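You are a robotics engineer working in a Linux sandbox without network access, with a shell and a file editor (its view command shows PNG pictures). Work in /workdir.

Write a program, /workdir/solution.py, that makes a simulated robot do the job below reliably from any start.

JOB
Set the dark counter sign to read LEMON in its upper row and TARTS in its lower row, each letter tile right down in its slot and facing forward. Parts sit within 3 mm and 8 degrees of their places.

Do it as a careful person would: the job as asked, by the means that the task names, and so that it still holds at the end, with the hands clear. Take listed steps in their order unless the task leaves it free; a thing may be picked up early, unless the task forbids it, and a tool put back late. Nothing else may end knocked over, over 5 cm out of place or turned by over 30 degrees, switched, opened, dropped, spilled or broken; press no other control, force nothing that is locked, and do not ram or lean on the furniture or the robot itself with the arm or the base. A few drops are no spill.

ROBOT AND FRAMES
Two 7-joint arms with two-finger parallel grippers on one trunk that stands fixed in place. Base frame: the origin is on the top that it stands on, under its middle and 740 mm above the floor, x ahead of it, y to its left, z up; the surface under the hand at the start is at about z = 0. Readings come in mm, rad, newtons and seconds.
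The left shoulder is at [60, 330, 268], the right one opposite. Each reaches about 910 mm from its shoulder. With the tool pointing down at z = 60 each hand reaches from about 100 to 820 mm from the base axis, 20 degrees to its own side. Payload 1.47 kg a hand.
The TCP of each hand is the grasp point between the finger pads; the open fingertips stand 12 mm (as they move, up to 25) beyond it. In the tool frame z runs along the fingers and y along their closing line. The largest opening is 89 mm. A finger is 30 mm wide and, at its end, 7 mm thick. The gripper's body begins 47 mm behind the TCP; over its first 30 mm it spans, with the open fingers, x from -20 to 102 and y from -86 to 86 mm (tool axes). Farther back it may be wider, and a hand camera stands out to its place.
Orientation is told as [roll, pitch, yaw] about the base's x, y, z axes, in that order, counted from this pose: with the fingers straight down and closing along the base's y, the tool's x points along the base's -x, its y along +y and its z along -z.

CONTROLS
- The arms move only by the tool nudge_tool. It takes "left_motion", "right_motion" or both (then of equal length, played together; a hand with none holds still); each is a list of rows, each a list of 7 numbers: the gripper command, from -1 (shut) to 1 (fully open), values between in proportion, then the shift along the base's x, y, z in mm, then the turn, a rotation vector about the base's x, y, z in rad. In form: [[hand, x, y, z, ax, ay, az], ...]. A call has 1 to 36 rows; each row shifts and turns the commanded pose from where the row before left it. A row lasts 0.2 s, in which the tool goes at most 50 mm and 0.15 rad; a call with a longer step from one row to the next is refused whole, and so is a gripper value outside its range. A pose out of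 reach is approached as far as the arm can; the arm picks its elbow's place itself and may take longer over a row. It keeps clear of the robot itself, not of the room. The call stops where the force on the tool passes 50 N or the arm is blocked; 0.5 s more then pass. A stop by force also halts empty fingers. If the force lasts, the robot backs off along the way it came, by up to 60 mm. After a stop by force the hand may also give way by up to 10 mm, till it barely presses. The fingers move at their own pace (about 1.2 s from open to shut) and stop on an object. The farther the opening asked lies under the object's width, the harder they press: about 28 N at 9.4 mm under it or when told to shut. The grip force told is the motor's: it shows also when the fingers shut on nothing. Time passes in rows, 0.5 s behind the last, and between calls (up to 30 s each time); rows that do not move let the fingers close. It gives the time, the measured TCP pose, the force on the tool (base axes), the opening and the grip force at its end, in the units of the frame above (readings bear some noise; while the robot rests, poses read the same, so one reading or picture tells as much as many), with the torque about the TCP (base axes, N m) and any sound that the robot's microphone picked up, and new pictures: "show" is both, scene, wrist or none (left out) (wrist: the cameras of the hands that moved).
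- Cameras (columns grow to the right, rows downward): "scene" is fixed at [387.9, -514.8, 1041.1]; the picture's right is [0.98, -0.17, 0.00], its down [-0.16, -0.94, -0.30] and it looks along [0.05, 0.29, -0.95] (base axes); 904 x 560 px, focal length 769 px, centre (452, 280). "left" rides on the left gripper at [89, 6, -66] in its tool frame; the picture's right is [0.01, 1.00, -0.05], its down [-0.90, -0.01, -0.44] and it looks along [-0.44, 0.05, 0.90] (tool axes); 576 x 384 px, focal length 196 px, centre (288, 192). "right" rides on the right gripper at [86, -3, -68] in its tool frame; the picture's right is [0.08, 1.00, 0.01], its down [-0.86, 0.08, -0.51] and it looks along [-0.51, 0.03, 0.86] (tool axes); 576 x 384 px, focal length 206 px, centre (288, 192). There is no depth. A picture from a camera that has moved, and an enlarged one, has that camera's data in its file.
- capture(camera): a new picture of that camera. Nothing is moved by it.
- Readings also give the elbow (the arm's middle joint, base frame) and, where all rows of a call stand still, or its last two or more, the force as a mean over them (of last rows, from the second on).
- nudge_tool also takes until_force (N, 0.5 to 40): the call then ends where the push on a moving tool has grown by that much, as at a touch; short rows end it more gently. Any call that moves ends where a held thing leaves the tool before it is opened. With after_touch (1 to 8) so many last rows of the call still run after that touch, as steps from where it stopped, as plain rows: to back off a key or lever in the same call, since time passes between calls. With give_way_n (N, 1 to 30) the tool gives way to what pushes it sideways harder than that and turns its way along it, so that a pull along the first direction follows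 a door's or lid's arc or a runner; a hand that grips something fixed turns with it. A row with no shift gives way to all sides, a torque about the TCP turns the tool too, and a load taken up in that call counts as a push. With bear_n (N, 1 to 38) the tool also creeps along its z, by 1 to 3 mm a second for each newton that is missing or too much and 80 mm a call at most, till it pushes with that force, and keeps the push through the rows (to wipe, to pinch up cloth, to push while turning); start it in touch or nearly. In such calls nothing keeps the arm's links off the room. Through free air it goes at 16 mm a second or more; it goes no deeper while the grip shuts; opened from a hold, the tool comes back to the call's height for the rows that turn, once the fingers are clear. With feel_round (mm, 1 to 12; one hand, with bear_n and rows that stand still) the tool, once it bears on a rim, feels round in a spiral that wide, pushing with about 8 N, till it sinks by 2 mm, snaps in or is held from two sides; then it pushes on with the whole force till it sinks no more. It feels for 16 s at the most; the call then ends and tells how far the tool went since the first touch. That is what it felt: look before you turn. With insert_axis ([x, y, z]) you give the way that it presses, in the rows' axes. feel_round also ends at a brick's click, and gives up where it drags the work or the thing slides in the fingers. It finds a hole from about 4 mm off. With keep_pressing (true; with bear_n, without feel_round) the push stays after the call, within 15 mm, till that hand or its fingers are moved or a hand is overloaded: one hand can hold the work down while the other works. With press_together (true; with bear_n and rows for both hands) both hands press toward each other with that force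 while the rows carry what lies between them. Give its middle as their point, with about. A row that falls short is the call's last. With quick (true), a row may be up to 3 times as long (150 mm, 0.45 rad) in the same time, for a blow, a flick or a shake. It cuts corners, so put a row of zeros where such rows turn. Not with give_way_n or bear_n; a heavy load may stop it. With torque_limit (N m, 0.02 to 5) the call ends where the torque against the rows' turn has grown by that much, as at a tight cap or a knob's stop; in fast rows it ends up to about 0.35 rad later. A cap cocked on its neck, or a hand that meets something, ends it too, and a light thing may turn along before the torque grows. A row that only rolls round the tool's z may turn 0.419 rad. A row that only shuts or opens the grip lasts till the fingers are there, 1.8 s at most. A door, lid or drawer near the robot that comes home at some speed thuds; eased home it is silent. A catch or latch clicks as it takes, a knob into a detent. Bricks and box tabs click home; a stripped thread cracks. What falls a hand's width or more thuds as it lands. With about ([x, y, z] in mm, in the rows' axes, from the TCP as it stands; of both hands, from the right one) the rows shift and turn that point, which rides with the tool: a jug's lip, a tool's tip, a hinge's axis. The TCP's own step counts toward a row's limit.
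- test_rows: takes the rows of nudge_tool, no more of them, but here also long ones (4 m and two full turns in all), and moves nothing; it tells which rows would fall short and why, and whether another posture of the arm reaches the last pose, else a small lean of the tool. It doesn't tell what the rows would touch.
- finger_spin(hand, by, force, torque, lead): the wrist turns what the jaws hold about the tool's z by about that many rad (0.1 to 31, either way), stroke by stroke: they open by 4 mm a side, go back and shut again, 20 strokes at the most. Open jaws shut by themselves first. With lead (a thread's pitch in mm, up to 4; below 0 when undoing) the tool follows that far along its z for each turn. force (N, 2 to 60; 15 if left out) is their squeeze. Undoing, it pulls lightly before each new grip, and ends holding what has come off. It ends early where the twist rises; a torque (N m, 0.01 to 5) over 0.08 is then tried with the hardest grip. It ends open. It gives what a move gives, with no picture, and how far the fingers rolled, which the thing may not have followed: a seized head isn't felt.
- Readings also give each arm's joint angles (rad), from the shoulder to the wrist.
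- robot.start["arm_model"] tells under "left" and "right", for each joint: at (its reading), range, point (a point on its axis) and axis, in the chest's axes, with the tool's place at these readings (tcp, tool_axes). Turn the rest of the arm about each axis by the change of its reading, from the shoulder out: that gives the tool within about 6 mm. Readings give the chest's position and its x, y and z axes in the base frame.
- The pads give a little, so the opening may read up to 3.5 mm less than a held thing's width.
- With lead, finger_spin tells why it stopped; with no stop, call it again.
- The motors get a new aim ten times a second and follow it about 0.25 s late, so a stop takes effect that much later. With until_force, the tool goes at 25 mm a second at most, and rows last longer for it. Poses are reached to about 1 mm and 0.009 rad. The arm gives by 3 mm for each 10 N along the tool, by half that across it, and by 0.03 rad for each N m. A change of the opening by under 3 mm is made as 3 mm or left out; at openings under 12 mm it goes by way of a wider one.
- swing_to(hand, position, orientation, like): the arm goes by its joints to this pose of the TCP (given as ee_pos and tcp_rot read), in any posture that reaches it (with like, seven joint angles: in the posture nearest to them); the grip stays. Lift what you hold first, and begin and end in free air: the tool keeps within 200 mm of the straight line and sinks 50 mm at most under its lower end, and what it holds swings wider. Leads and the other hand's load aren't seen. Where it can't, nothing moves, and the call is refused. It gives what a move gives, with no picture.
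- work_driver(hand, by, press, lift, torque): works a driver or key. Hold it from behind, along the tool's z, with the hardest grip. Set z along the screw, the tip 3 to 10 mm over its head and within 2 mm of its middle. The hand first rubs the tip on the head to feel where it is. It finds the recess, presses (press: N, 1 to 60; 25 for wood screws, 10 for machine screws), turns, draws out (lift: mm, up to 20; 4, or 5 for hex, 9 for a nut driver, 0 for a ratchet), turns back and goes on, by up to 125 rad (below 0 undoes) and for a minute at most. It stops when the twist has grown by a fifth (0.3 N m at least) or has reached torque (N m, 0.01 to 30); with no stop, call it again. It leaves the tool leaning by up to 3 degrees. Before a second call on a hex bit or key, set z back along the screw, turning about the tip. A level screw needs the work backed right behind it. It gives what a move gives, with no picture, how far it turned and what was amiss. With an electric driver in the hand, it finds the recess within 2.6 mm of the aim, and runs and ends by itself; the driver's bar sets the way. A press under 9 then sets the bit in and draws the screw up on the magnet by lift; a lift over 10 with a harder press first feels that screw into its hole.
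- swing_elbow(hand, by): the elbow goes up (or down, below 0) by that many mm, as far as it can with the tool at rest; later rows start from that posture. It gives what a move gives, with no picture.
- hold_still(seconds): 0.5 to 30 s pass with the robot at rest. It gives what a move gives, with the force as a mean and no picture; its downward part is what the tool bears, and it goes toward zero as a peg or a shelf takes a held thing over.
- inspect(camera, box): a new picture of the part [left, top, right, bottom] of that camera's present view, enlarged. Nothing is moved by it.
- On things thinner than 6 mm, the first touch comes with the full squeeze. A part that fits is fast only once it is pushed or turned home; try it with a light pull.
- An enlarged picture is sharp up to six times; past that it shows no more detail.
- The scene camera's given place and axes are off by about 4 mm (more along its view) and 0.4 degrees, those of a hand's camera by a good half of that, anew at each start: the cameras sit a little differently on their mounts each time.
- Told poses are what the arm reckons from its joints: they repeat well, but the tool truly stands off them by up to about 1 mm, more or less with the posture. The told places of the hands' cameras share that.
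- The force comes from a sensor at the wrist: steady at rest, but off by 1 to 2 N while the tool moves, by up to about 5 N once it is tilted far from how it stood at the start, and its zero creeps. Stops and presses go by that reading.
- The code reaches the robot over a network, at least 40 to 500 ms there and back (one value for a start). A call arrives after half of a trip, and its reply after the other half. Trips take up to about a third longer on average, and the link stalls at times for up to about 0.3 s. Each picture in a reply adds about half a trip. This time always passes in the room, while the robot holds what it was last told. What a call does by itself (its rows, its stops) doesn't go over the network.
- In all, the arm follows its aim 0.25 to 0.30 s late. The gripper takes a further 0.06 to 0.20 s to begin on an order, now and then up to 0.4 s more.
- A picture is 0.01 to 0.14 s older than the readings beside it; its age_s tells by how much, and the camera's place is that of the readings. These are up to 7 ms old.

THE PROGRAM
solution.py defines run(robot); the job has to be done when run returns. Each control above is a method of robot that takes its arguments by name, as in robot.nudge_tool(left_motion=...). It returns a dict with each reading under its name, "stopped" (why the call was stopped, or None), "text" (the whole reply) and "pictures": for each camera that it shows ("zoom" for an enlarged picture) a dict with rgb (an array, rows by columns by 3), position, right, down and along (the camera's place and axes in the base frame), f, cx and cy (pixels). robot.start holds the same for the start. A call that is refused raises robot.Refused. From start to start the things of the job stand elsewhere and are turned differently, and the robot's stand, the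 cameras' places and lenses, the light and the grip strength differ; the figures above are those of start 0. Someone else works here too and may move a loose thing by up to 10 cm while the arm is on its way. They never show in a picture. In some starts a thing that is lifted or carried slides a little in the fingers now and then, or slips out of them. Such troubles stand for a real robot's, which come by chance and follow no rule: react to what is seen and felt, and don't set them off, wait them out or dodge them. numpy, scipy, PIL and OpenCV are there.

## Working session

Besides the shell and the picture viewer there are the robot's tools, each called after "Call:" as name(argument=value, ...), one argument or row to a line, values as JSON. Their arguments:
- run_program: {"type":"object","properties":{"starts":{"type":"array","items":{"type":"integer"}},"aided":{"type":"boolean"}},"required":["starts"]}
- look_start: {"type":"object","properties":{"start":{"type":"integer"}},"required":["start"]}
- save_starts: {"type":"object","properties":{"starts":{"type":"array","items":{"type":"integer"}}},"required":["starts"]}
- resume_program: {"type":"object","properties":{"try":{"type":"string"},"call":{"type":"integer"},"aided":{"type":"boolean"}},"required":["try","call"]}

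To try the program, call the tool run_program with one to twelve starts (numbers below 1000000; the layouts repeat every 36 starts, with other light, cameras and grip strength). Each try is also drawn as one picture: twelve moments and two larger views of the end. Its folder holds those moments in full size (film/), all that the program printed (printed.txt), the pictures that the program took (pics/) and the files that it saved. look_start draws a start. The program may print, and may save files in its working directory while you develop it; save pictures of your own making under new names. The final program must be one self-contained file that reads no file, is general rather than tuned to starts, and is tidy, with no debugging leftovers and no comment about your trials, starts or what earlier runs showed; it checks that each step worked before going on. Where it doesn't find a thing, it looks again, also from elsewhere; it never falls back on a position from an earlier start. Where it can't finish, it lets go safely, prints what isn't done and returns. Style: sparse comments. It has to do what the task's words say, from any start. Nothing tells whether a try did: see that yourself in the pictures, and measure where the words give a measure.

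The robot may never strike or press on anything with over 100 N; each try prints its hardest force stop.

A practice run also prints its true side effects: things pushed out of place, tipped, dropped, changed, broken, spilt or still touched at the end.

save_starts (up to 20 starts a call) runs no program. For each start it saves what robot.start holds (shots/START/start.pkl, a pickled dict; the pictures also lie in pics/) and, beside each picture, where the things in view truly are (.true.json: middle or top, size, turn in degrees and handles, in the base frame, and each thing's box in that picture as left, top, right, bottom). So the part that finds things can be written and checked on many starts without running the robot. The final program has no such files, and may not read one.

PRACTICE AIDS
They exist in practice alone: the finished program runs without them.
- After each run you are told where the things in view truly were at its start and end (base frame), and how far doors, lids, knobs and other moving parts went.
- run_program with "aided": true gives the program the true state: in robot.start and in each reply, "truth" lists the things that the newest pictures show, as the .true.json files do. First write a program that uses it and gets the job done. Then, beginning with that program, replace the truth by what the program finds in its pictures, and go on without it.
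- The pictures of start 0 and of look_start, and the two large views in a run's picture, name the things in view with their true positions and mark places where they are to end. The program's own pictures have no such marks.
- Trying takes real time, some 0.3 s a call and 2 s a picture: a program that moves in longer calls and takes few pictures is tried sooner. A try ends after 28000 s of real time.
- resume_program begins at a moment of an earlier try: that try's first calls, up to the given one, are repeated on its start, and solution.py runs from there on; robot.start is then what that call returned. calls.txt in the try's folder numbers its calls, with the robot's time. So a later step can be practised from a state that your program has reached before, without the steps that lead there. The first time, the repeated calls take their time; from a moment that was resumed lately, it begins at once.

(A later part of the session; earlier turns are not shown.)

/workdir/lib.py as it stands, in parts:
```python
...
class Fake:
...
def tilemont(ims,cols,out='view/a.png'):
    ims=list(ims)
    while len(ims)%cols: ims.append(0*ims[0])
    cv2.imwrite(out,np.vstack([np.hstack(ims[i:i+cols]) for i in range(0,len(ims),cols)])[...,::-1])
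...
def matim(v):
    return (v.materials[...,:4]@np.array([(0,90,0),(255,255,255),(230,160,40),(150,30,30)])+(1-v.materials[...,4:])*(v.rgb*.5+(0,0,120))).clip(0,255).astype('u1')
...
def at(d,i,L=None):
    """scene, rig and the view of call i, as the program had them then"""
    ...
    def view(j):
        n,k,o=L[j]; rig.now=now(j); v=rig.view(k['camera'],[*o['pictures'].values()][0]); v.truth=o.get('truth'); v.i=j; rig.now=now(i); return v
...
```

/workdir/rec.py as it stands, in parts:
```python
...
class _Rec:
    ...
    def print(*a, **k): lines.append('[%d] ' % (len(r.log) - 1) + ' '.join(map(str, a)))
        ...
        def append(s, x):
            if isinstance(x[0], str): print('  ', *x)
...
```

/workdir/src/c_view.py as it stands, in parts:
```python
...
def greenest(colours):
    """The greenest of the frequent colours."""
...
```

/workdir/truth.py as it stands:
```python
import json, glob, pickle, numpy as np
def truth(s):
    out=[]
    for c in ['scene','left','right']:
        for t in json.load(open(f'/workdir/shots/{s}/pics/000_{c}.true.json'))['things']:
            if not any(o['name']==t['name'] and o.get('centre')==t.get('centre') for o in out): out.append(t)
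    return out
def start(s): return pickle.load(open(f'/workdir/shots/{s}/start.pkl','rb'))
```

```bash
cd /workdir && cat src/j_job.py rec.py lib.py summ.sh build.sh
```

```text
# ---------------------------------------------------------------- the job

UPRIGHT = RESTS[:1]
LYING = RESTS[1:3] + tuple((axes @ FLIP[:3, :3], height) for axes, height in RESTS[1:3])
PATIENCE = 10  # setbacks in a row after which the robot gives up


def lane_part(work, lane, start, end):
    """Tool poses along the lane from one height above the grasp to another."""
    ends = np.vstack([0 * Z, lane.bends])
    between = sorted((z for z in ends[:, 2] if min(start, end) < z < max(start, end)), reverse=bool(start > end))
    return [shifted(work, [np.interp(z, ends[:, 2], column) for column in ends.T]) for z in (*between, end)]


def as_held(tile):
    """The held tile's turn and height when the hand points down and all but touches the counter."""
    depth = max(tile.bounds(0)[:, 2].max(), tip_reach(tile.span(Y)) + 3)
    return [(TOOL_DOWN @ tile.pose[:3, :3], (depth - tile.pose[2, 3]) / tile.scale)]


def letter_for(seat):
    return WORDS[seat.row][seat.column]


def is_set(tile):
    return bool(tile and tile.in_sign() and not tile.proud and tile.letter == letter_for(tile.seat)
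                and angle_between(tile.pose, tile.seat.pose) < 0.1)


class Setter:
    def __init__(self, robot):
        self.scene = Scene()
        self.rig = Rig(robot, self.scene)
        self.scout, self.planner = Scout(self.rig, self.scene), Planner(self.rig, self.scene)
        self.mapped, self.thorough, self.urgencies, self.finished = False, False, {}, set()

    def empty_seats(self):
        return [seat for seat in self.scene.sign.seats() if not self.scene.tile_in(seat)]

    def pairs(self):
        """The empty seats, each with a tile for it or None."""
        free, pairs = [tile for tile in self.scene.tiles if not tile.in_sign()], []
        for seat in self.empty_seats():
            tile = min((t for t in free if t.letter == letter_for(seat)), key=lambda t: bool(t.seat), default=None)
            free = [t for t in free if t is not tile]
            pairs.append((seat, tile))
        return pairs

    def holds(self, hand, span):
        return span - 4.5 < self.rig.width(hand) < span + 2

    def check_hold(self, hand):
        if not self.holds(hand, self.rig.held[hand].span(Y)):
            self.rig.held[hand] = None
            raise Surprise("the tile has left the fingers")

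    def leave(self, hand, work, lane):
        rig = self.rig
        height, top = (rig.aim[hand] - work)[2, 3], lane.bends[-1, 2]
        if rig.line(hand, *lane_part(work, lane, height, top)):
            rig.move(hand, *lane_part(work, lane, (rig.aim[hand] - work)[2, 3], top))
            raise Surprise("the way up was interrupted")

    def pick(self, tile, move):
        rig, scout, (hand, grasp, lane, *_) = self.rig, self.scout, move
        tile.tries.append((hand, grasp))
        rig.go(hand, lane.joints[-1], [lane.joints])
        rig.set_grip(hand, grasp.span + PLAY)
        scout.confirm(tile, scout.glance(hand, tile))
        work = tile.pose @ grasp.pose
        hover = tile.bounds(0)[:, 2].max() + 8 - apply(work, finger_balls(grasp.span)[:, :3])[:, 2].min()
        try:
            rig.creep(hand, *lane_part(work, lane, np.inf, hover))
            scout.confirm(tile, rig.close_up(hand, tile.bounds(25)))
            work = tile.pose @ grasp.pose
            rig.creep(hand, *lane_part(work, lane, hover, hover - 3), *lane_part(work, lane, hover - 3, 0))
            in_hand, free = (inverse(rig.tool(hand)) @ tile.pose)[:3, 3] * (X + Z), rig.load(hand)
            rig.set_grip(hand, 0)
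            DEBUG.append(("width", round(rig.width(hand) - grasp.span, 1), rig.now[f"{hand}_contact_force"], rig.now[f"{hand}_grasp_force"]))
            if not self.holds(hand, grasp.span):
                rig.set_grip(hand, grasp.span + PLAY)
                raise Surprise("the fingers did not close squarely on the tile")
            if tile.seat and rig.is_caught(hand, free):
                rig.line(hand, work)
                rig.set_grip(hand, grasp.span + PLAY)
                raise Trouble("the tile does not come out of its block")
            self.scene.tiles.remove(tile)
            rig.held[hand], tile.pose, tile.seat, tile.views = tile, frame(in_hand, grasp.pose[:3, :3].T), None, []
        finally:
            self.leave(hand, work, lane)

    def bring(self, hand, goals):
        """Carries the held tile over a goal, or else over a free place; gives that goal and the lane down to it."""
        rig, planner, tile = self.rig, self.planner, self.rig.held[hand]
        for _ in range(5):
            found = planner.delivery(hand, goals)
            for rests in (UPRIGHT, LYING, as_held(tile)):
                found = found or planner.delivery(hand, planner.resting_places(tile, rests))
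            if not found:
                raise Surprise("there is no place to put the tile down")
            (goal, lane), planned = found, tile.pose
            rig.go(hand, lane.joints[-1], [lane.joints])
            self.check_hold(hand)
            seen = self.scout.see_grip(hand)
            tile.pose = planned if seen is None else seen
            if seen is None and goal.seat:
                goals = []
            elif tile.offset(planned) < 3:
                break
        return goal, lane

    def put(self, hand, goals):
        rig, scout, tile = self.rig, self.scout, self.rig.held[hand]
        goal, lane = self.bring(hand, goals if tile.attempts < 3 else [])
        view = scout.glance(hand, tile.placed(goal.pose))
        if goal.seat:
            scout.confirm_rack(goal.seat.rack, view)
        tile.attempts += 1
        place = goal.seat or goal
        work = place.pose @ inverse(tile.pose)
        try:
            rig.creep(hand, *lane_part(work, lane, np.inf, LIFT + 8))
            self.check_hold(hand)
            if tile.attempts == 1 and (seen := scout.see_grip(hand)) is not None and tile.offset(seen) > 6.5:
                raise Trouble("the tile seems to have slid in the fingers")
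            if goal.seat:
                scout.confirm_rack(goal.seat.rack, rig.close_up(hand, tile.placed(place.pose).bounds(35)))
            work = place.pose @ inverse(tile.pose)
            if rig.line(hand, *lane_part(work, lane, LIFT + 8, LIFT - 2), step=3.0, until_force=4.0):
                raise Trouble("the tile touches too early")
            free = rig.load(hand)
            rig.line(hand, shifted(work, -2 * Z), step=1.5, until_force=4.0)
            self.check_hold(hand)
            if goal.seat:
                self.insert(hand, work, free)
            down = (rig.tool(hand) - work)[2, 3] < 1.5
            rig.set_grip(hand, tile.span(Y) + PLAY)
            rig.back_off(hand, shifted(rig.aim[hand], 10 * Z))
            rig.held[hand], tile.pose, tile.seat = None, place.pose, goal.seat
            tile.tries, tile.looks, tile.attempts, tile.proud = [], 0, 0, bool(goal.seat)
            self.scene.tiles.append(tile)
            tile.proud = tile.proud and not (down and scout.sits_home(hand, tile))
        finally:
            self.leave(hand, work, lane)
        if not goal.seat:
            scout.confirm(tile, rig.close_up(hand, tile.bounds(40)))

    def insert(self, hand, work, free):
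        """Pushes the held tile, which touches the mouth of its tight slot, as deep as the grip can."""
        rig, touch = self.rig, self.rig.tool(hand)

        def push(force):
            upright = rig.tool(hand)
            rig.bear(hand, np.r_[upright[:2, 3], work[2, 3] - 2], free + force)
            rig.line(hand, shifted(upright, (rig.tool(hand) - upright)[2, 3] * Z))

        def has_entered():
            self.check_hold(hand)
            return rig.tool(hand)[2, 3] < min(max(touch[2, 3] - 2.5, work[2, 3] + 6), work[2, 3] + 9)

        DEBUG.append(("touch", (rig.tool(hand) - work)[:3, 3].round(1), rig.now[f"{hand}_contact_force"], rig.now["time_s"]))
        if (touch - work)[2, 3] > SLOT_DEPTH + 3.5:
            raise Trouble("the tile touches too early")
        push(16)
        DEBUG.append(("push", (rig.tool(hand) - work)[:3, 3].round(1)))
        if has_entered():
            return
        found = rig.feel_down(hand, 11.0)
        DEBUG.append(("feel", (rig.tool(hand) - work)[:3, 3].round(1), found))
        if not (has_entered() or found or rig.is_caught(hand, free)):
            rig.back_off(hand, shifted(touch, 8 * Z))
            raise Trouble("the tile does not find its slot")
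        push(16)

    def press(self, tile):
        """Rocks and presses a tile home with the fingertips, which also measures its height."""
        rig, scout = self.rig, self.scout
        move = self.planner.pressing(tile)
        if not move:
            raise Surprise("a tile cannot be reached to press it down")
        hand, grasp, lane, *_ = move
        tile.tries.append((hand, grasp))
        rig.go(hand, lane.joints[-1], [lane.joints])
        scout.confirm_rack(tile.seat.rack, scout.glance(hand, tile))
        rig.set_grip(hand, 0)
        work = tile.pose @ grasp.pose
        top = work[:3, 3] - STANDOFF * Z
        try:
            rig.creep(hand, *lane_part(work, lane, np.inf, LIFT - 4))
            free = rig.load(hand)
            rig.line(hand, shifted(work, -(STANDOFF + 4) * Z), step=1.5, until_force=4.0)
            for aside, force in ((0, 27), (2, 30), (-2, 33), (0, 38)):
                rig.bear(hand, top + aside * tile.pose[:3, 0] - 4 * Z, free + force)
                height = rig.tool(hand)[2, 3] - top[2]
                DEBUG.append(("press", round(height, 1)))
                if height < 0.8:
                    break
            rig.back_off(hand, shifted(work, (height + 6) * Z))
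        finally:
            self.leave(hand, work, lane)
        rig.set_grip(hand, NARROW)
        if abs(height) > 2.5:
            raise Surprise("a tile does not stand at its height in the sign")
        tile.proud = False

    def carry(self, tile, goals, cornered=False):
        """Moves the tile to one of the goals, if one grasp can do that."""
        move = self.planner.transfer(tile, goals, cornered)
        if move:
            print("carry", tile.letter, tile.pose[:3, 3].round(), move.hand, round(move.cost, 1), move.grasp.pose[:3, 2].round(1), move.goal.pose[:3, 3].round(), self.rig.now["time_s"])
            self.pick(tile, move)
            self.put(move.hand, [move.goal])
        return bool(move)

    def set_aside(self, tile):
        """Stands the tile, or else lays it, where it can be read and grasped afresh."""
        tile.relays += 1
        ways = ((UPRIGHT, False), (LYING, False), (UPRIGHT + LYING, True))
        return tile.relays <= 8 and any(self.carry(tile, self.planner.resting_places(tile, rests), cornered)
                                        for rests, cornered in ways)

    def goals_for(self, tile):
        return [Goal(seat.pose, seat, 0) for seat in self.empty_seats() if letter_for(seat) == tile.letter]

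    def urgency(self, seat, tile):
        """Awkward moves come first, while the slots beside them are empty; then the lower row."""
        if seat not in self.urgencies:
            move = self.planner.transfer(tile, [Goal(seat.pose, seat, 0)])
            self.urgencies[seat] = (move.cost if move else 9) + 0.5 * seat.row
        return self.urgencies[seat]

    def advance(self):
        """Makes one move toward the finished sign."""
        self.scout.read_tiles(lambda: all(tile for _, tile in self.pairs()))
        pairs = self.pairs()
        missing = "".join(letter_for(seat) for seat, tile in pairs if not tile)
        unread = [tile for tile in self.scene.tiles if missing and not tile.letter and not tile.seat]
        if not pairs or any(self.set_aside(tile) for tile in unread):
            return
        for seat, tile in sorted((pair for pair in pairs if pair[1]), key=lambda pair: -self.urgency(*pair)):
            if self.carry(tile, [Goal(seat.pose, seat, 0)]) or self.set_aside(tile):
                return
        self.thorough = True
        raise Surprise(f"no tile is found for {missing}" if missing else "no grasp is found for the remaining tiles")

    def proofread(self):
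        """Reads the sign afresh; a face that cannot be seen keeps the letter read before."""
        tiles = {tile: tile.letter for tile in self.scene.tiles if tile.in_sign()}
        for tile in tiles:
            tile.letter, tile.looks, tile.views = None, 3, []
        try:
            self.scout.read_tiles(lambda: False, tiles)
        finally:
            DEBUG.append(("proofread", "".join(tile.letter or "?" for tile in tiles)))
            for tile, letter in tiles.items():
                tile.letter = tile.letter or letter

    def step(self):
        """Does the next thing; whether all is done."""
        rig, scene = self.rig, self.scene
        loaded = [hand for hand in HANDS if rig.held[hand]]
        for hand in loaded:
            self.check_hold(hand)
        if not self.mapped:
            self.scout.survey(self.thorough)
            self.mapped, self.urgencies = True, {}
            print("surveyed", len(self.scene.tiles), self.rig.now["time_s"])
        elif loaded:
            self.put(loaded[0], self.goals_for(rig.held[loaded[0]]))
        elif proud := [tile for tile in scene.tiles if tile.proud]:
            self.press(proud[0])
        elif self.empty_seats():
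            self.advance()
        else:
            self.proofread()
            return not self.empty_seats()
        return False

    def work(self):
        self.scout.look_round()
        setbacks, record, done = 0, 0, False
        while not done and setbacks < PATIENCE:
            try:
                done = self.step()
            except Trouble as trouble:
                print(f"Trying again: {trouble}")
                setbacks += 1
                if isinstance(trouble, Surprise) or setbacks % 3 == 0:
                    self.mapped = False
            if self.scene.tiles:
                self.finished = {tile.seat[1:] for tile in self.scene.tiles if is_set(tile)}
            if len(self.finished) > record:
                setbacks, record = 0, len(self.finished)

    def withdraw(self):
        """Puts down what is still held, and lifts both hands clear."""
        for hand in HANDS:
            try:
                if self.rig.held[hand]:
                    self.put(hand, [])
                self.rig.rise(hand, TALL)
            except Trouble as trouble:
                print(f"The {hand} hand could not withdraw: {trouble}")


def run(robot):
    setter = Setter(robot)
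    setter.work()
    setter.withdraw()
    left = [f"{letter} (letter {column + 1} of {word})" for row, word in enumerate(WORDS)
            for column, letter in enumerate(word) if (row, column) not in setter.finished]
    print(f"Not set: {', '.join(left)}." if left else f"The sign reads {' '.join(WORDS)}.")


# ---- development recorder
_run = run
class _Rec:
    def __init__(s, robot):
        s._r = robot; s.setter = None; s.states = {}; s.log = []; s.start = robot.start; s.Refused = robot.Refused; s._add('start', {}, robot.start)
    def _add(s, name, k, o):
        if isinstance(o, dict):
            o = dict(o); o['pictures'] = {c: {**p, 'rgb': cv2.imencode('.png', np.asarray(p['rgb']))[1]} for c, p in o.get('pictures', {}).items()}
        s.log.append((name, k, o))
        if s.setter and name in ('inspect', 'capture'): s.states[len(s.log) - 1] = _state(s.setter)
    def __getattr__(s, name):
        def f(**k):
            try: o = getattr(s._r, name)(**k)
            except s._r.Refused as e:
                s._add(name, k, str(e)); raise
            s._add(name, k, o); return o
        return f
def _state(S):
    scene, rig = S.scene, S.rig
    return dict(tiles=[(t.pose,t.letter,t.seat and (scene.racks().index(t.seat.rack),*t.seat[1:])) for t in scene.tiles],racks=[r.pose for r in scene.racks()],card=scene.card and (scene.card.pose,scene.card.scale),clutter=scene.clutter,level=scene.level,scale=scene.scale,counter=vars(scene.counter),errors={h:rig.cameras[h].error for h in HANDS},grey={h:c.to_grey for h,c in rig.cameras.items()},held={h:t and t.pose for h,t in rig.held.items()})
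def run(robot):
    import pickle, time, traceback, builtins
    global print
    r = _Rec(robot); t = time.time(); lines = []
    def print(*a, **k): lines.append('[%d] ' % (len(r.log) - 1) + ' '.join(map(str, a)))
    class D:
        def append(s, x):
            if isinstance(x[0], str): print('  ', *x)
    globals()['DEBUG'] = D()
    _S = Setter.__init__
    def init(s, robot): _S(s, robot); r.setter = s
    Setter.__init__ = init
    try: _run(r)
    except Exception: print(traceback.format_exc())
    pickle.dump(r.log, open('log.pkl', 'wb')); r.states[len(r.log)] = _state(r.setter); pickle.dump(r.states, open('states.pkl', 'wb'))
    print('calls', len(r.log), 'pics', sum(len(o['pictures']) for _, _, o in r.log if isinstance(o, dict)), 'real %.0f' % (time.time() - t), 'cpu %.0f' % time.process_time())
    open('out.txt', 'w').write('\n'.join(lines) + '\n'); builtins.print('\n'.join(l[:150] if 'Traceback' not in l else l[-400:] for l in lines if not any(w in l for w in (']    ', 'carry', 'calibrated')))[-900:])
import glob
for _f in sorted(glob.glob('/workdir/src/*.py')): exec(compile(open(_f).read(),_f,'exec'))
np.set_printoptions(precision=2,suppress=True,linewidth=170)
from truth import *
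def loadlog(d):
    L=pickle.load(open(d+'/log.pkl','rb'))
    for _,_,o in L:
        if isinstance(o,dict):
            for p in o['pictures'].values(): p['rgb']=cv2.imdecode(p['rgb'],1)
    return L
class Refused(Exception): pass
class Fake:
    Refused=Refused
    def __init__(s,st): s.start=st
def logviews(d,scene=None):
    scene=scene or Scene(); L=loadlog(d); rig=Rig(Fake(L[0][2]),scene); V=[]
    for i,(n,k,o) in enumerate(L):
        if not isinstance(o,dict): continue
        if 'left_ee_pos' in o: rig.now=o
        for c,p in o['pictures'].items():
            v=rig.view(k['camera'] if c=='zoom' else c,p); v.i=i; v.zoom=c=='zoom'; v.width=rig.width(v.camera.name) if v.camera.name!='scene' else 0; v.truth=o.get('truth'); V.append(v)
        if i==0 and scene.counter is None: scene.counter=Counter(V)
    return rig,V,L
def tilemont(ims,cols,out='view/a.png'):
    ims=list(ims)
    while len(ims)%cols: ims.append(0*ims[0])
    cv2.imwrite(out,np.vstack([np.hstack(ims[i:i+cols]) for i in range(0,len(ims),cols)])[...,::-1])
def drawout(os,k=1):
    im=cv2.resize(os[0].view.rgb,None,fx=k,fy=k,interpolation=cv2.INTER_CUBIC)
    P=lambda p:tuple(np.rint(((p+.5)*k-.5)*16).astype(int))
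    for o in os:
        a=o.view.project(o._placed(o.points-o.extents*.6)); b=o.view.project(o._placed(o.points+o.extents*.6))
        good=(o.weights>.1)&(abs(o.misses())<.2+2.5*o.spread()) if o.found is not None else np.ones(len(a),bool)
        for p,q,g in zip(a,b,good): cv2.line(im,P(p),P(q),(0,80,255) if g else (255,0,0),1,cv2.LINE_AA,4)
    return im
def logtruth(L):
    T=[]
    for _,_,o in L:
        for t in (o.get('truth') or []) if isinstance(o,dict) else []:
            if 'centre' in t and not any(u['name']==t['name'] and norm(np.subtract(u['centre'],t['centre']))<5 for u in T): T.append(t)
    return T
def matim(v):
    return (v.materials[...,:4]@np.array([(0,90,0),(255,255,255),(230,160,40),(150,30,30)])+(1-v.materials[...,4:])*(v.rgb*.5+(0,0,120))).clip(0,255).astype('u1')
def restore(d):
    S=pickle.load(open(d+'/scene.pkl','rb')); sc=Scene(); sc.counter=Counter.__new__(Counter); vars(sc.counter).update(S['counter'])
    rig,V,L=logviews(d,sc); sc.level,sc.scale,sc.measured=S['level'],S['scale'],True
    for h in HANDS: rig.cameras[h].error=S['errors'][h]
    for h,g in S['grey'].items(): rig.cameras[h].to_grey=g
    first=min(v.i for v in V if v.zoom); sc.views=[v for v in V if v.i<first and v.camera.name!='scene']
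    return sc,rig,V,L,S
def crops(views,p,r=70,n=6,size=250):
    p=np.array([p],float); vs=[v for v in views if v.within(v.project(p))[0]]; vs.sort(key=lambda v:-v.worth(p+grid((-20,0,20),(-20,0,20),[0])).mean()); a=[];b=[]
    for v in vs[:n]:
        k=size/(2*r*v.f/((p[0]-v.eye)@v.pose[:3,2])); c=v.project(p)[0]; M=np.array([[k,0,size/2-k*c[0]],[0,k,size/2-k*c[1]]])
        a.append(cv2.warpAffine(v.rgb,M,(size,size))); b.append(cv2.warpAffine(matim(v),M,(size,size)))
    pad=[np.zeros((size,size,3),'u1')]*(n-len(a)); return a+pad+b+pad
def full(d):
    sc,rig,V,L,S=restore(d)
    sc.sign,*sc.blocks=[Rack(sc.scale,4 if k else 5) for k in range(len(S['racks']))]
    for r,p in zip(sc.racks(),S['racks']): r.pose=p
    sc.card=Card(); sc.card.pose,sc.card.scale=S['card']
    for P,l,seat in S['tiles']:
        t=Tile(P,sc.scale,seat and Seat(sc.racks()[seat[0]],*seat[1:])); t.letter=l; sc.tiles.append(t)
        if t.seat: t.reseat()
    return sc,rig,V,L,S
_logs={}
def at(d,i,L=None):
    """scene, rig and the view of call i, as the program had them then"""
    if d not in _logs: _logs.clear(); _logs[d]=loadlog(d),pickle.load(open(d+'/states.pkl','rb'))
    L,SS=_logs[d]; S=SS[min(k for k in SS if k>=i)]; i=min(i,len(L)-1)
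    st=Setter.__new__(Setter); sc=st.scene=Scene(); sc.counter=Counter.__new__(Counter); vars(sc.counter).update(S['counter'])
    rig=st.rig=Rig(Fake(L[0][2]),sc); sc.level,sc.scale,sc.measured,sc.clutter=S['level'],S['scale'],True,S['clutter']
    st.scout=Scout.__new__(Scout); vars(st.scout).update(rig=rig,scene=sc,known=[],alarms=[]); st.planner=Planner(rig,sc)
    for h in HANDS: rig.cameras[h].error=S['errors'][h]; rig.held[h]=None if S['held'][h] is None else Tile(S['held'][h],sc.scale)
    for h,g in S['grey'].items(): rig.cameras[h].to_grey=g
    if S['racks']:
        sc.sign,*sc.blocks=[Rack(sc.scale,4 if k else 5) for k in range(len(S['racks']))]
        for r,p in zip(sc.racks(),S['racks']): r.pose=p
    if S['card']: sc.card=Card(); sc.card.pose,sc.card.scale=S['card']
    for P,l,seat in S['tiles']:
        t=Tile(P,sc.scale,seat and Seat(sc.racks()[seat[0]],*seat[1:])); t.letter=l; sc.tiles.append(t)
    def now(j): return next(o for n,k,o in L[j::-1] if isinstance(o,dict) and 'left_ee_pos' in o)
    def view(j):
        n,k,o=L[j]; rig.now=now(j); v=rig.view(k['camera'],[*o['pictures'].values()][0]); v.truth=o.get('truth'); v.i=j; rig.now=now(i); return v
    for h in HANDS:
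        js=[j for j in range(i+1) if L[j][0]=='capture' and L[j][1]['camera']==h]
        if js: view(js[-1])
    rig.now=now(i); st.view=view; st.L=L
    return st,sc,rig,(view(i) if L[i][0] in('capture','inspect') else None)
for d in "$@"; do echo "== $d"; grep -E "touch|push|feel|sits|press|Trying|proof|carry|Trace" $d/out.txt | sed -E 's/ +/ /g; s/(touch|push|feel) \[ ?[^ ]+ [^ ]+ ([^] ]+) ?\].*/\1 \2/' | cut -c1-70 | awk '/carry/{printf "\n%s", $1 $3; next} {$1=""; printf "%s", $0}' | sed 's/Trying again:/!/g'; echo; done
cd /workdir; cat src/*.py rec.py > solution.py; python3 -c "import ast;ast.parse(open('solution.py').read())"; python3 -m pyflakes solution.py 2>/dev/null | head
```

```bash
cd /workdir && ls -la --time-style=full-iso runs/023_start20 runs/023_start20/pics | head -20; tail -30 runs/023_start20/calls.txt; ls runs/023_start20/pics | wc -l; free -g; grep -v '\]    ' runs/023_start4/out.txt | head -90
```

```text
runs/023_start20:
total 1800
drwxr-xr-x  4 agent agent    4096 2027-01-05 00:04:45.007736558 +0000 .
drwxr-xr-x 53 agent agent    4096 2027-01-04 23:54:09.839765083 +0000 ..
-rw-r--r--  1 agent agent    5195 1970-01-01 00:00:00.000000000 +0000 calls.txt
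drwxr-xr-x  2 agent agent    4096 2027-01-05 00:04:44.975736560 +0000 film
-rw-r--r--  1 agent agent 1687436 1970-01-01 00:00:00.000000000 +0000 film.png
drwxr-xr-x  2 agent agent    4096 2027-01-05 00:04:00.671738549 +0000 pics
-rw-r--r--  1 agent agent       0 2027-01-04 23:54:10.143765069 +0000 printed.txt
-rw-r--r--  1 agent agent  128538 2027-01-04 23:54:09.842653185 +0000 solution.py

runs/023_start20/pics:
total 28512
drwxr-xr-x 2 agent agent   4096 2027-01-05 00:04:00.671738549 +0000 .
drwxr-xr-x 4 agent agent   4096 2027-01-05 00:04:45.007736558 +0000 ..
-rw-r--r-- 1 agent agent    195 1970-01-01 00:00:00.000000000 +0000 000_left.json
-rw-r--r-- 1 agent agent 352353 1970-01-01 00:00:00.000000000 +0000 000_left.png
-rw-r--r-- 1 agent agent    196 1970-01-01 00:00:00.000000000 +0000 000_right.json
-rw-r--r-- 1 agent agent 331933 1970-01-01 00:00:00.000000000 +0000 000_right.png
-rw-r--r-- 1 agent agent    196 1970-01-01 00:00:00.000000000 +0000 000_scene.json
225 436.7 s inspect
226 438.4 s nudge_tool
227 443.9 s nudge_tool
228 447.7 s nudge_tool
229 448.8 s nudge_tool
230 449.9 s nudge_tool
231 451.1 s nudge_tool
232 452.2 s nudge_tool
233 453.3 s nudge_tool
234 454.4 s nudge_tool
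235 455.5 s nudge_tool
236 456.6 s nudge_tool
237 457.5 s nudge_tool
238 459.8 s nudge_tool
239 462.1 s nudge_tool
240 463.4 s nudge_tool
241 467.6 s swing_to
242 467.8 s inspect
243 473.3 s nudge_tool
244 473.4 s inspect
245 476.2 s nudge_tool
246 477.5 s nudge_tool
247 480.2 s nudge_tool
248 482.8 s swing_to
249 485.0 s swing_to
250 487.1 s swing_to
251 487.3 s inspect
252 494.4 s inspect
253 499.9 s nudge_tool
254 500.1 s inspect
170
               total        used        free      shared  buff/cache   available
Mem:               3           0           3           0           0           3
Swap:              0           0           0
[4] The left hand cannot look round: no free way for the arm
[72] calibrated [0.99 0.96 1.   1.   0.96 1.   1.   1.   0.97 0.97 1.   1.  ] [350.1  82.8  -7.9] 230.2
[72] surveyed 14 123.0
[96] carry T [760. -88.  24.] right 0.7 [-0.3  0.  -1. ] [440.  96.  36.] 163.6
[98] newcomer 25184.0
[98] Trying again: something new stands in the way
[155] surveyed 14 264.5
[155] carry T [760. -88.  24.] right 1.3 [-0.3  0.  -1. ] [439.  96.  36.] 264.5
[159] newcomer 26880.0
[175] newcomer 8464.0
[175] Trying again: something new stands in the way
[210] surveyed 13 395.0
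[215] newcomer 8688.0
[257] carry E [58. 91. 36.] right 1.6 [-0.3  0.  -1. ] [388.  51.  65.] 520.7
[263] newcomer 5824.0
[263] Trying again: something new stands in the way
[322] surveyed 14 643.8
[322] carry E [56. 92. 36.] right 1.5 [-0.3  0.  -1. ] [388.  52.  65.] 643.8
[328] newcomer 7216.0
[345] newcomer 9680.0
[345] Trying again: something new stands in the way
[403] surveyed 13 816.0
[411] newcomer 9728.0
[429] carry T [131. 161.  65.] right 0.9 [ 0.  0. -1.] [308. 116.  36.] 879.5
[436] Trying again: a swing was refused: it found no way there; nothing moved
[436] carry T [131. 161.  65.] right 0.7 [ 0.  0. -1.] [308. 116.  36.] 890.0
[438] newcomer 6848.0
[438] Trying again: something new stands in the way
[505] surveyed 14 1011.3
[505] carry T [133. 160.  65.] right 1.6 [ 0.  0. -1.] [310. 115.  36.] 1011.3
[507] newcomer 7712.0
[521] newcomer 4320.0
[521] Trying again: something new stands in the way
[587] surveyed 13 1198.4
[594] newcomer 4032.0
[616] carry A [617.  71.  65.] right 0.6 [ 0.  0. -1.] [395. 101.  36.] 1270.3
[618] newcomer 8512.0
[618] Trying again: something new stands in the way
[667] surveyed 14 1390.5
[667] carry A [618.  69.  65.] right 1.1 [ 0.  0. -1.] [397. 100.  36.] 1390.5
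[675] newcomer 10256.0
[689] newcomer 5024.0
[689] Trying again: something new stands in the way
[766] surveyed 13 1626.6
[769] Trying again: the other arm cannot make way
[824] Trying again: a swing ended early: stopped (right hand): the arm was blocked; the commanded pose is now the measured one
[866] surveyed 13 1858.2
[872] newcomer 4064.0
[893] carry S [ 541. -120.   24.] left 0.6 [ 0.  0. -1.] [267. 121.  37.] 1931.6
[923] carry R [585.  11.  36.] left 0.5 [ 0.  0. -1.] [354. 106.  37.] 1988.0
[951] carry L [ 99. 100.  36.] right 1.0 [ 0.  0. -1.] [433.  43.  66.] 2038.0
[956] newcomer 6128.0
[956] Trying again: something new stands in the way
[1035] surveyed 14 2270.3
[1035] carry N [238. -78.  27.] right 0.6 [ 0.  0. -1.] [259.  70.  65.] 2270.3
[1037] newcomer 27888.0
[1037] Trying again: something new stands in the way
[1106] surveyed 14 2434.4
[1108] rival [ 61. 145.  65.] 0.44 0.71 54
[1111] rival [104. 101.  40.] 0.64 0.66 74
[1114] rival [187. 171.  65.] 0.54 0.66 63
[1115] rival [ 80. 121.  92.] 0.59 0 73
[1116] rival [104. 101.  40.] 0.61 0.86 51
[1120] rival [175. 170.  66.] 0.47 0 55
[1121] rival [ 79. 120.  91.] 0.63 0 73
[1122] rival [97. 99. 41.] 0.68 0 74
[1126] rival [ 80. 120.  92.] 0.62 0 73
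[1130] rival [175. 170.  66.] 0.45 0 77
[1131] rival [97. 99. 41.] 0.64 0.84 74
[1132] rival [ 78. 119.  92.] 0.49 0 74
[1134] rival [176. 170.  65.] 0.38 0 55
[1134] carry None [101. 100.  37.] right 4.5 [-0.5  0.   0.9] [ 375. -100.    9.] 2499.4
[1136] Trying again: the arm took another posture
[1196] surveyed 14 2619.6
[1206] carry N [238. -78.  27.] left 0.8 [ 0.  0. -1.] [258.  70.  65.] 2648.6
[1244] carry M [530.  51.  65.] left 0.8 [ 0.  0. -1.] [347.  56.  65.] 2714.5
[1272] carry O [ 45. 142.  65.] right 0.9 [ 0.  0. -1.] [304.  63.  66.] 2760.1
[1276] newcomer 10112.0
[1276] Trying again: something new stands in the way
[1340] surveyed 14 2894.3
[1340] carry O [ 47. 141.  65.] right 0.9 [ 0.  0. -1.] [303.  63.  65.] 2894.3
[1344] newcomer 12336.0
[1358] newcomer 8736.0
[1358] Trying again: something new stands in the way
[1421] surveyed 13 3107.9
[1426] newcomer 8976.0
[1444] carry L [ 99. 101.  36.] right 0.4 [ 0.  0. -1.] [431.  43.  65.] 3165.2
[1446] newcomer 7280.0
[1458] newcomer 8608.0
[1458] Trying again: something new stands in the way
```

View /workdir/runs/023_start20/film.png

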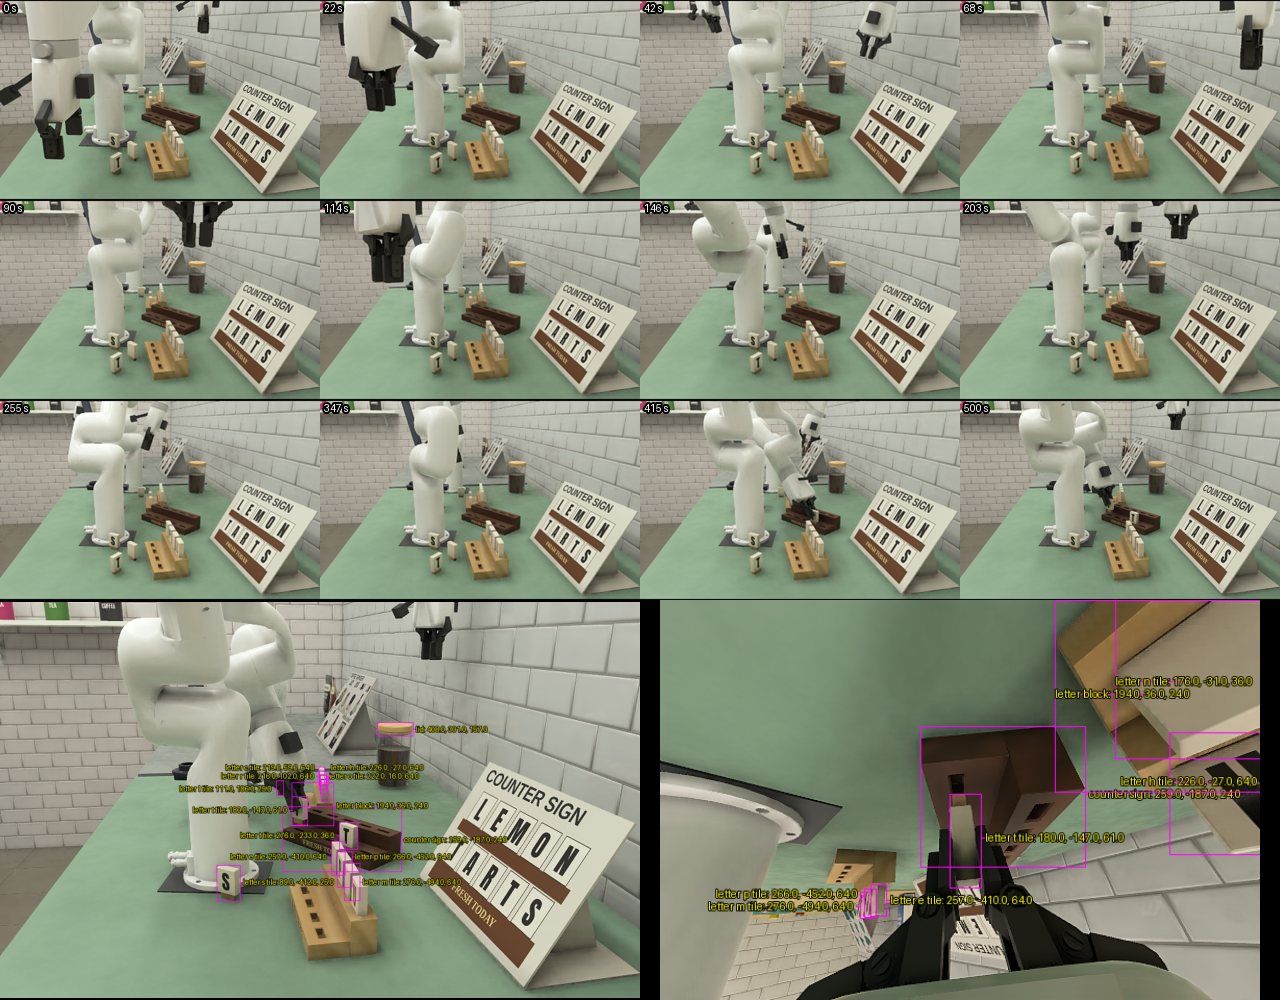

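View /workdir/runs/023_start4/film.png

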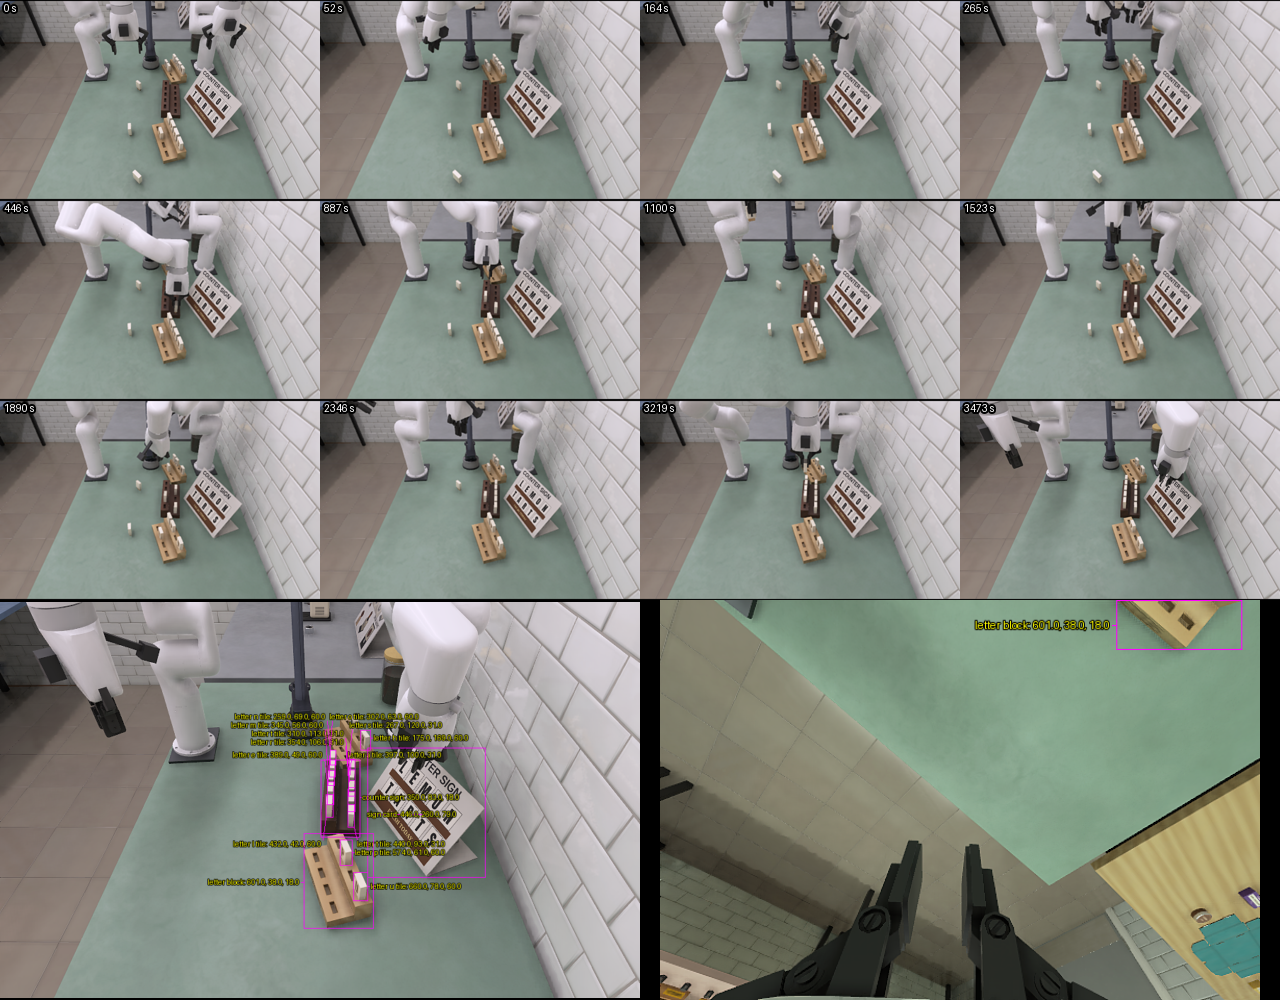

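```bash
cd /workdir && export OMP_NUM_THREADS=1 OPENBLAS_NUM_THREADS=1 && cat > t_a.py <<'E'
exec(open('lib.py').read())
d='runs/023_start4'; ims=[]
for i in (98,175,215,263,438,618):
    st,sc,rig,v=at(d,i)
    print(i,v.camera.name,v.green,v.camera.to_grey,v.f, greenest(v.colours.reshape(-1,3)))
    ims+=[cv2.resize(x,None,fx=.7,fy=.7) for x in (v.rgb,matim(v))]
tilemont(ims,4)
E
python3 t_a.py
```

```text
98 right [0.19 0.13 5.08] [-0.12 -0.05] 453.5 [0.1  0.04 4.98]
175 right [0.19 0.13 5.01] [-0.12 -0.05] 497.5 [0.1  0.04 4.85]
215 right [0.19 0.13 4.85] [-0.12 -0.05] 491.5 [0.1  0.04 4.84]
263 right [0.19 0.13 4.85] [-0.12 -0.05] 427.5 [0.1  0.04 4.79]
438 right [0.19 0.13 5.03] [-0.12 -0.05] 436.6 [0.1  0.04 4.78]
618 right [0.2  0.13 5.09] [-0.12 -0.05] 436.6 [0.11 0.05 4.86]
```

View /workdir/view/a.png

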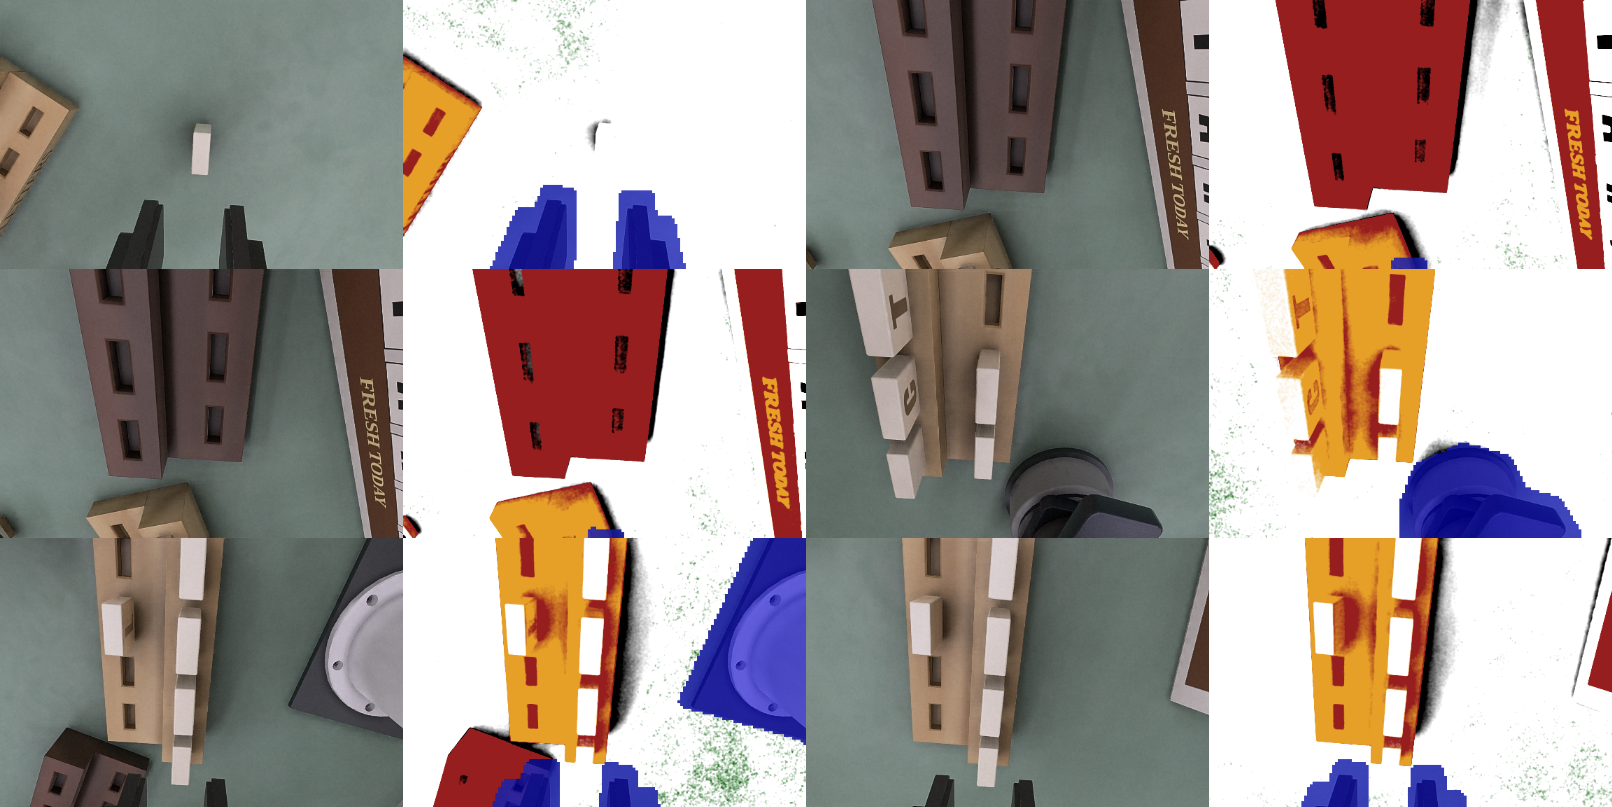

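```bash
cd /workdir && export OMP_NUM_THREADS=1 OPENBLAS_NUM_THREADS=1 && cat > t_a.py <<'E'
exec(open('lib.py').read())
import collections
for d in sorted(glob.glob('runs/02[123]_*')):
    try: st,sc,rig,v=at(d,120)
    except FileNotFoundError: continue
    R=collections.defaultdict(list)
    for i,(n,k,o) in enumerate(st.L[:260]):
        if n in('capture','inspect') and len(R[n,k['camera']])<8:
            rig.cameras[k['camera']].green=None
            v=st.view(i); R[n,k['camera']].append(v.green)
    print(d,*[f'{n[:3]} {c[0]} {np.median(g,0)} {np.median(abs(g-np.median(g,0)),0)[:2].max():.3f}' for (n,c),g in sorted(R.items(),key=lambda x:x[0][::-1])],sep=' | ')
E
python3 t_a.py
```

```text
runs/021_start0 | cap l [0.07 0.09 5.04] 0.003 | ins l [0.15 0.17 5.07] 0.004 | cap r [0.08 0.17 5.18] 0.002 | ins r [0.14 0.17 5.18] 0.007
runs/021_start1 | cap l [-0.02  0.12  4.89] 0.001 | ins l [0.04 0.15 4.94] 0.004 | cap r [0.1  0.08 5.03] 0.001 | ins r [0.07 0.12 5.03] 0.005
runs/021_start2 | cap l [0.2  0.29 5.12] 0.008 | ins l [0.2  0.25 5.2 ] 0.007 | cap r [0.22 0.25 5.23] 0.003 | ins r [0.21 0.26 5.22] 0.014
runs/021_start29 | cap l [0.16 0.13 5.09] 0.002 | ins l [0.12 0.17 5.01] 0.004 | cap r [0.12 0.13 5.13] 0.002 | ins r [0.1  0.2  5.06] 0.003
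runs/022_start15 | cap l [0.18 0.2  5.1 ] 0.001 | ins l [0.21 0.17 5.1 ] 0.005 | cap r [0.14 0.21 4.92] 0.002 | ins r [0.13 0.21 4.96] 0.006
runs/022_start17 | cap l [0.18 0.13 5.12] 0.002 | ins l [0.23 0.15 5.24] 0.002 | cap r [0.11 0.19 5.2 ] 0.007 | ins r [0.21 0.18 5.14] 0.009
runs/022_start18 | cap l [0.09 0.2  5.03] 0.002 | ins l [0.11 0.14 4.97] 0.007 | cap r [0.13 0.23 5.28] 0.003 | ins r [0.14 0.12 5.16] 0.009
runs/022_start21 | cap l [0.04 0.18 5.01] 0.003 | ins l [0.07 0.21 5.02] 0.006 | cap r [0.15 0.11 5.02] 0.002 | ins r [0.12 0.15 4.95] 0.004
runs/022_start5 | cap l [0.17 0.15 4.89] 0.003 | ins l [0.22 0.21 4.93] 0.007 | cap r [0.14 0.21 4.95] 0.002 | ins r [0.16 0.26 4.97] 0.005
runs/022_start9 | cap l [0.12 0.13 4.92] 0.005 | ins l [0.14 0.13 4.91] 0.006 | cap r [0.12 0.12 5.14] 0.001 | ins r [0.12 0.13 5.04] 0.006
runs/023_start17 | cap l [0.18 0.13 5.16] 0.003 | ins l [0.24 0.17 5.14] 0.005 | cap r [0.11 0.19 5.17] 0.004 | ins r [0.21 0.18 5.13] 0.007
runs/023_start18 | cap l [0.09 0.2  5.  ] 0.003 | ins l [0.11 0.14 4.96] 0.005 | cap r [0.13 0.23 5.28] 0.003 | ins r [0.13 0.11 5.16] 0.003
runs/023_start4 | cap l [0.11 0.09 4.98] 0.003 | ins l [0.08 0.08 4.92] 0.007 | cap r [0.19 0.13 5.05] 0.003 | ins r [0.1  0.04 4.91] 0.004
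runs/023_start6 | cap l [0.17 0.22 5.18] 0.003 | ins l [0.18 0.19 5.2 ] 0.009 | cap r [0.07 0.21 5.19] 0.003 | ins r [0.12 0.2  5.25] 0.004
runs/023_start9 | cap l [0.12 0.13 4.9 ] 0.006 | ins l [0.15 0.14 4.9 ] 0.004 | cap r [0.12 0.12 5.11] 0.001 | ins r [0.12 0.13 5.15] 0.005
```

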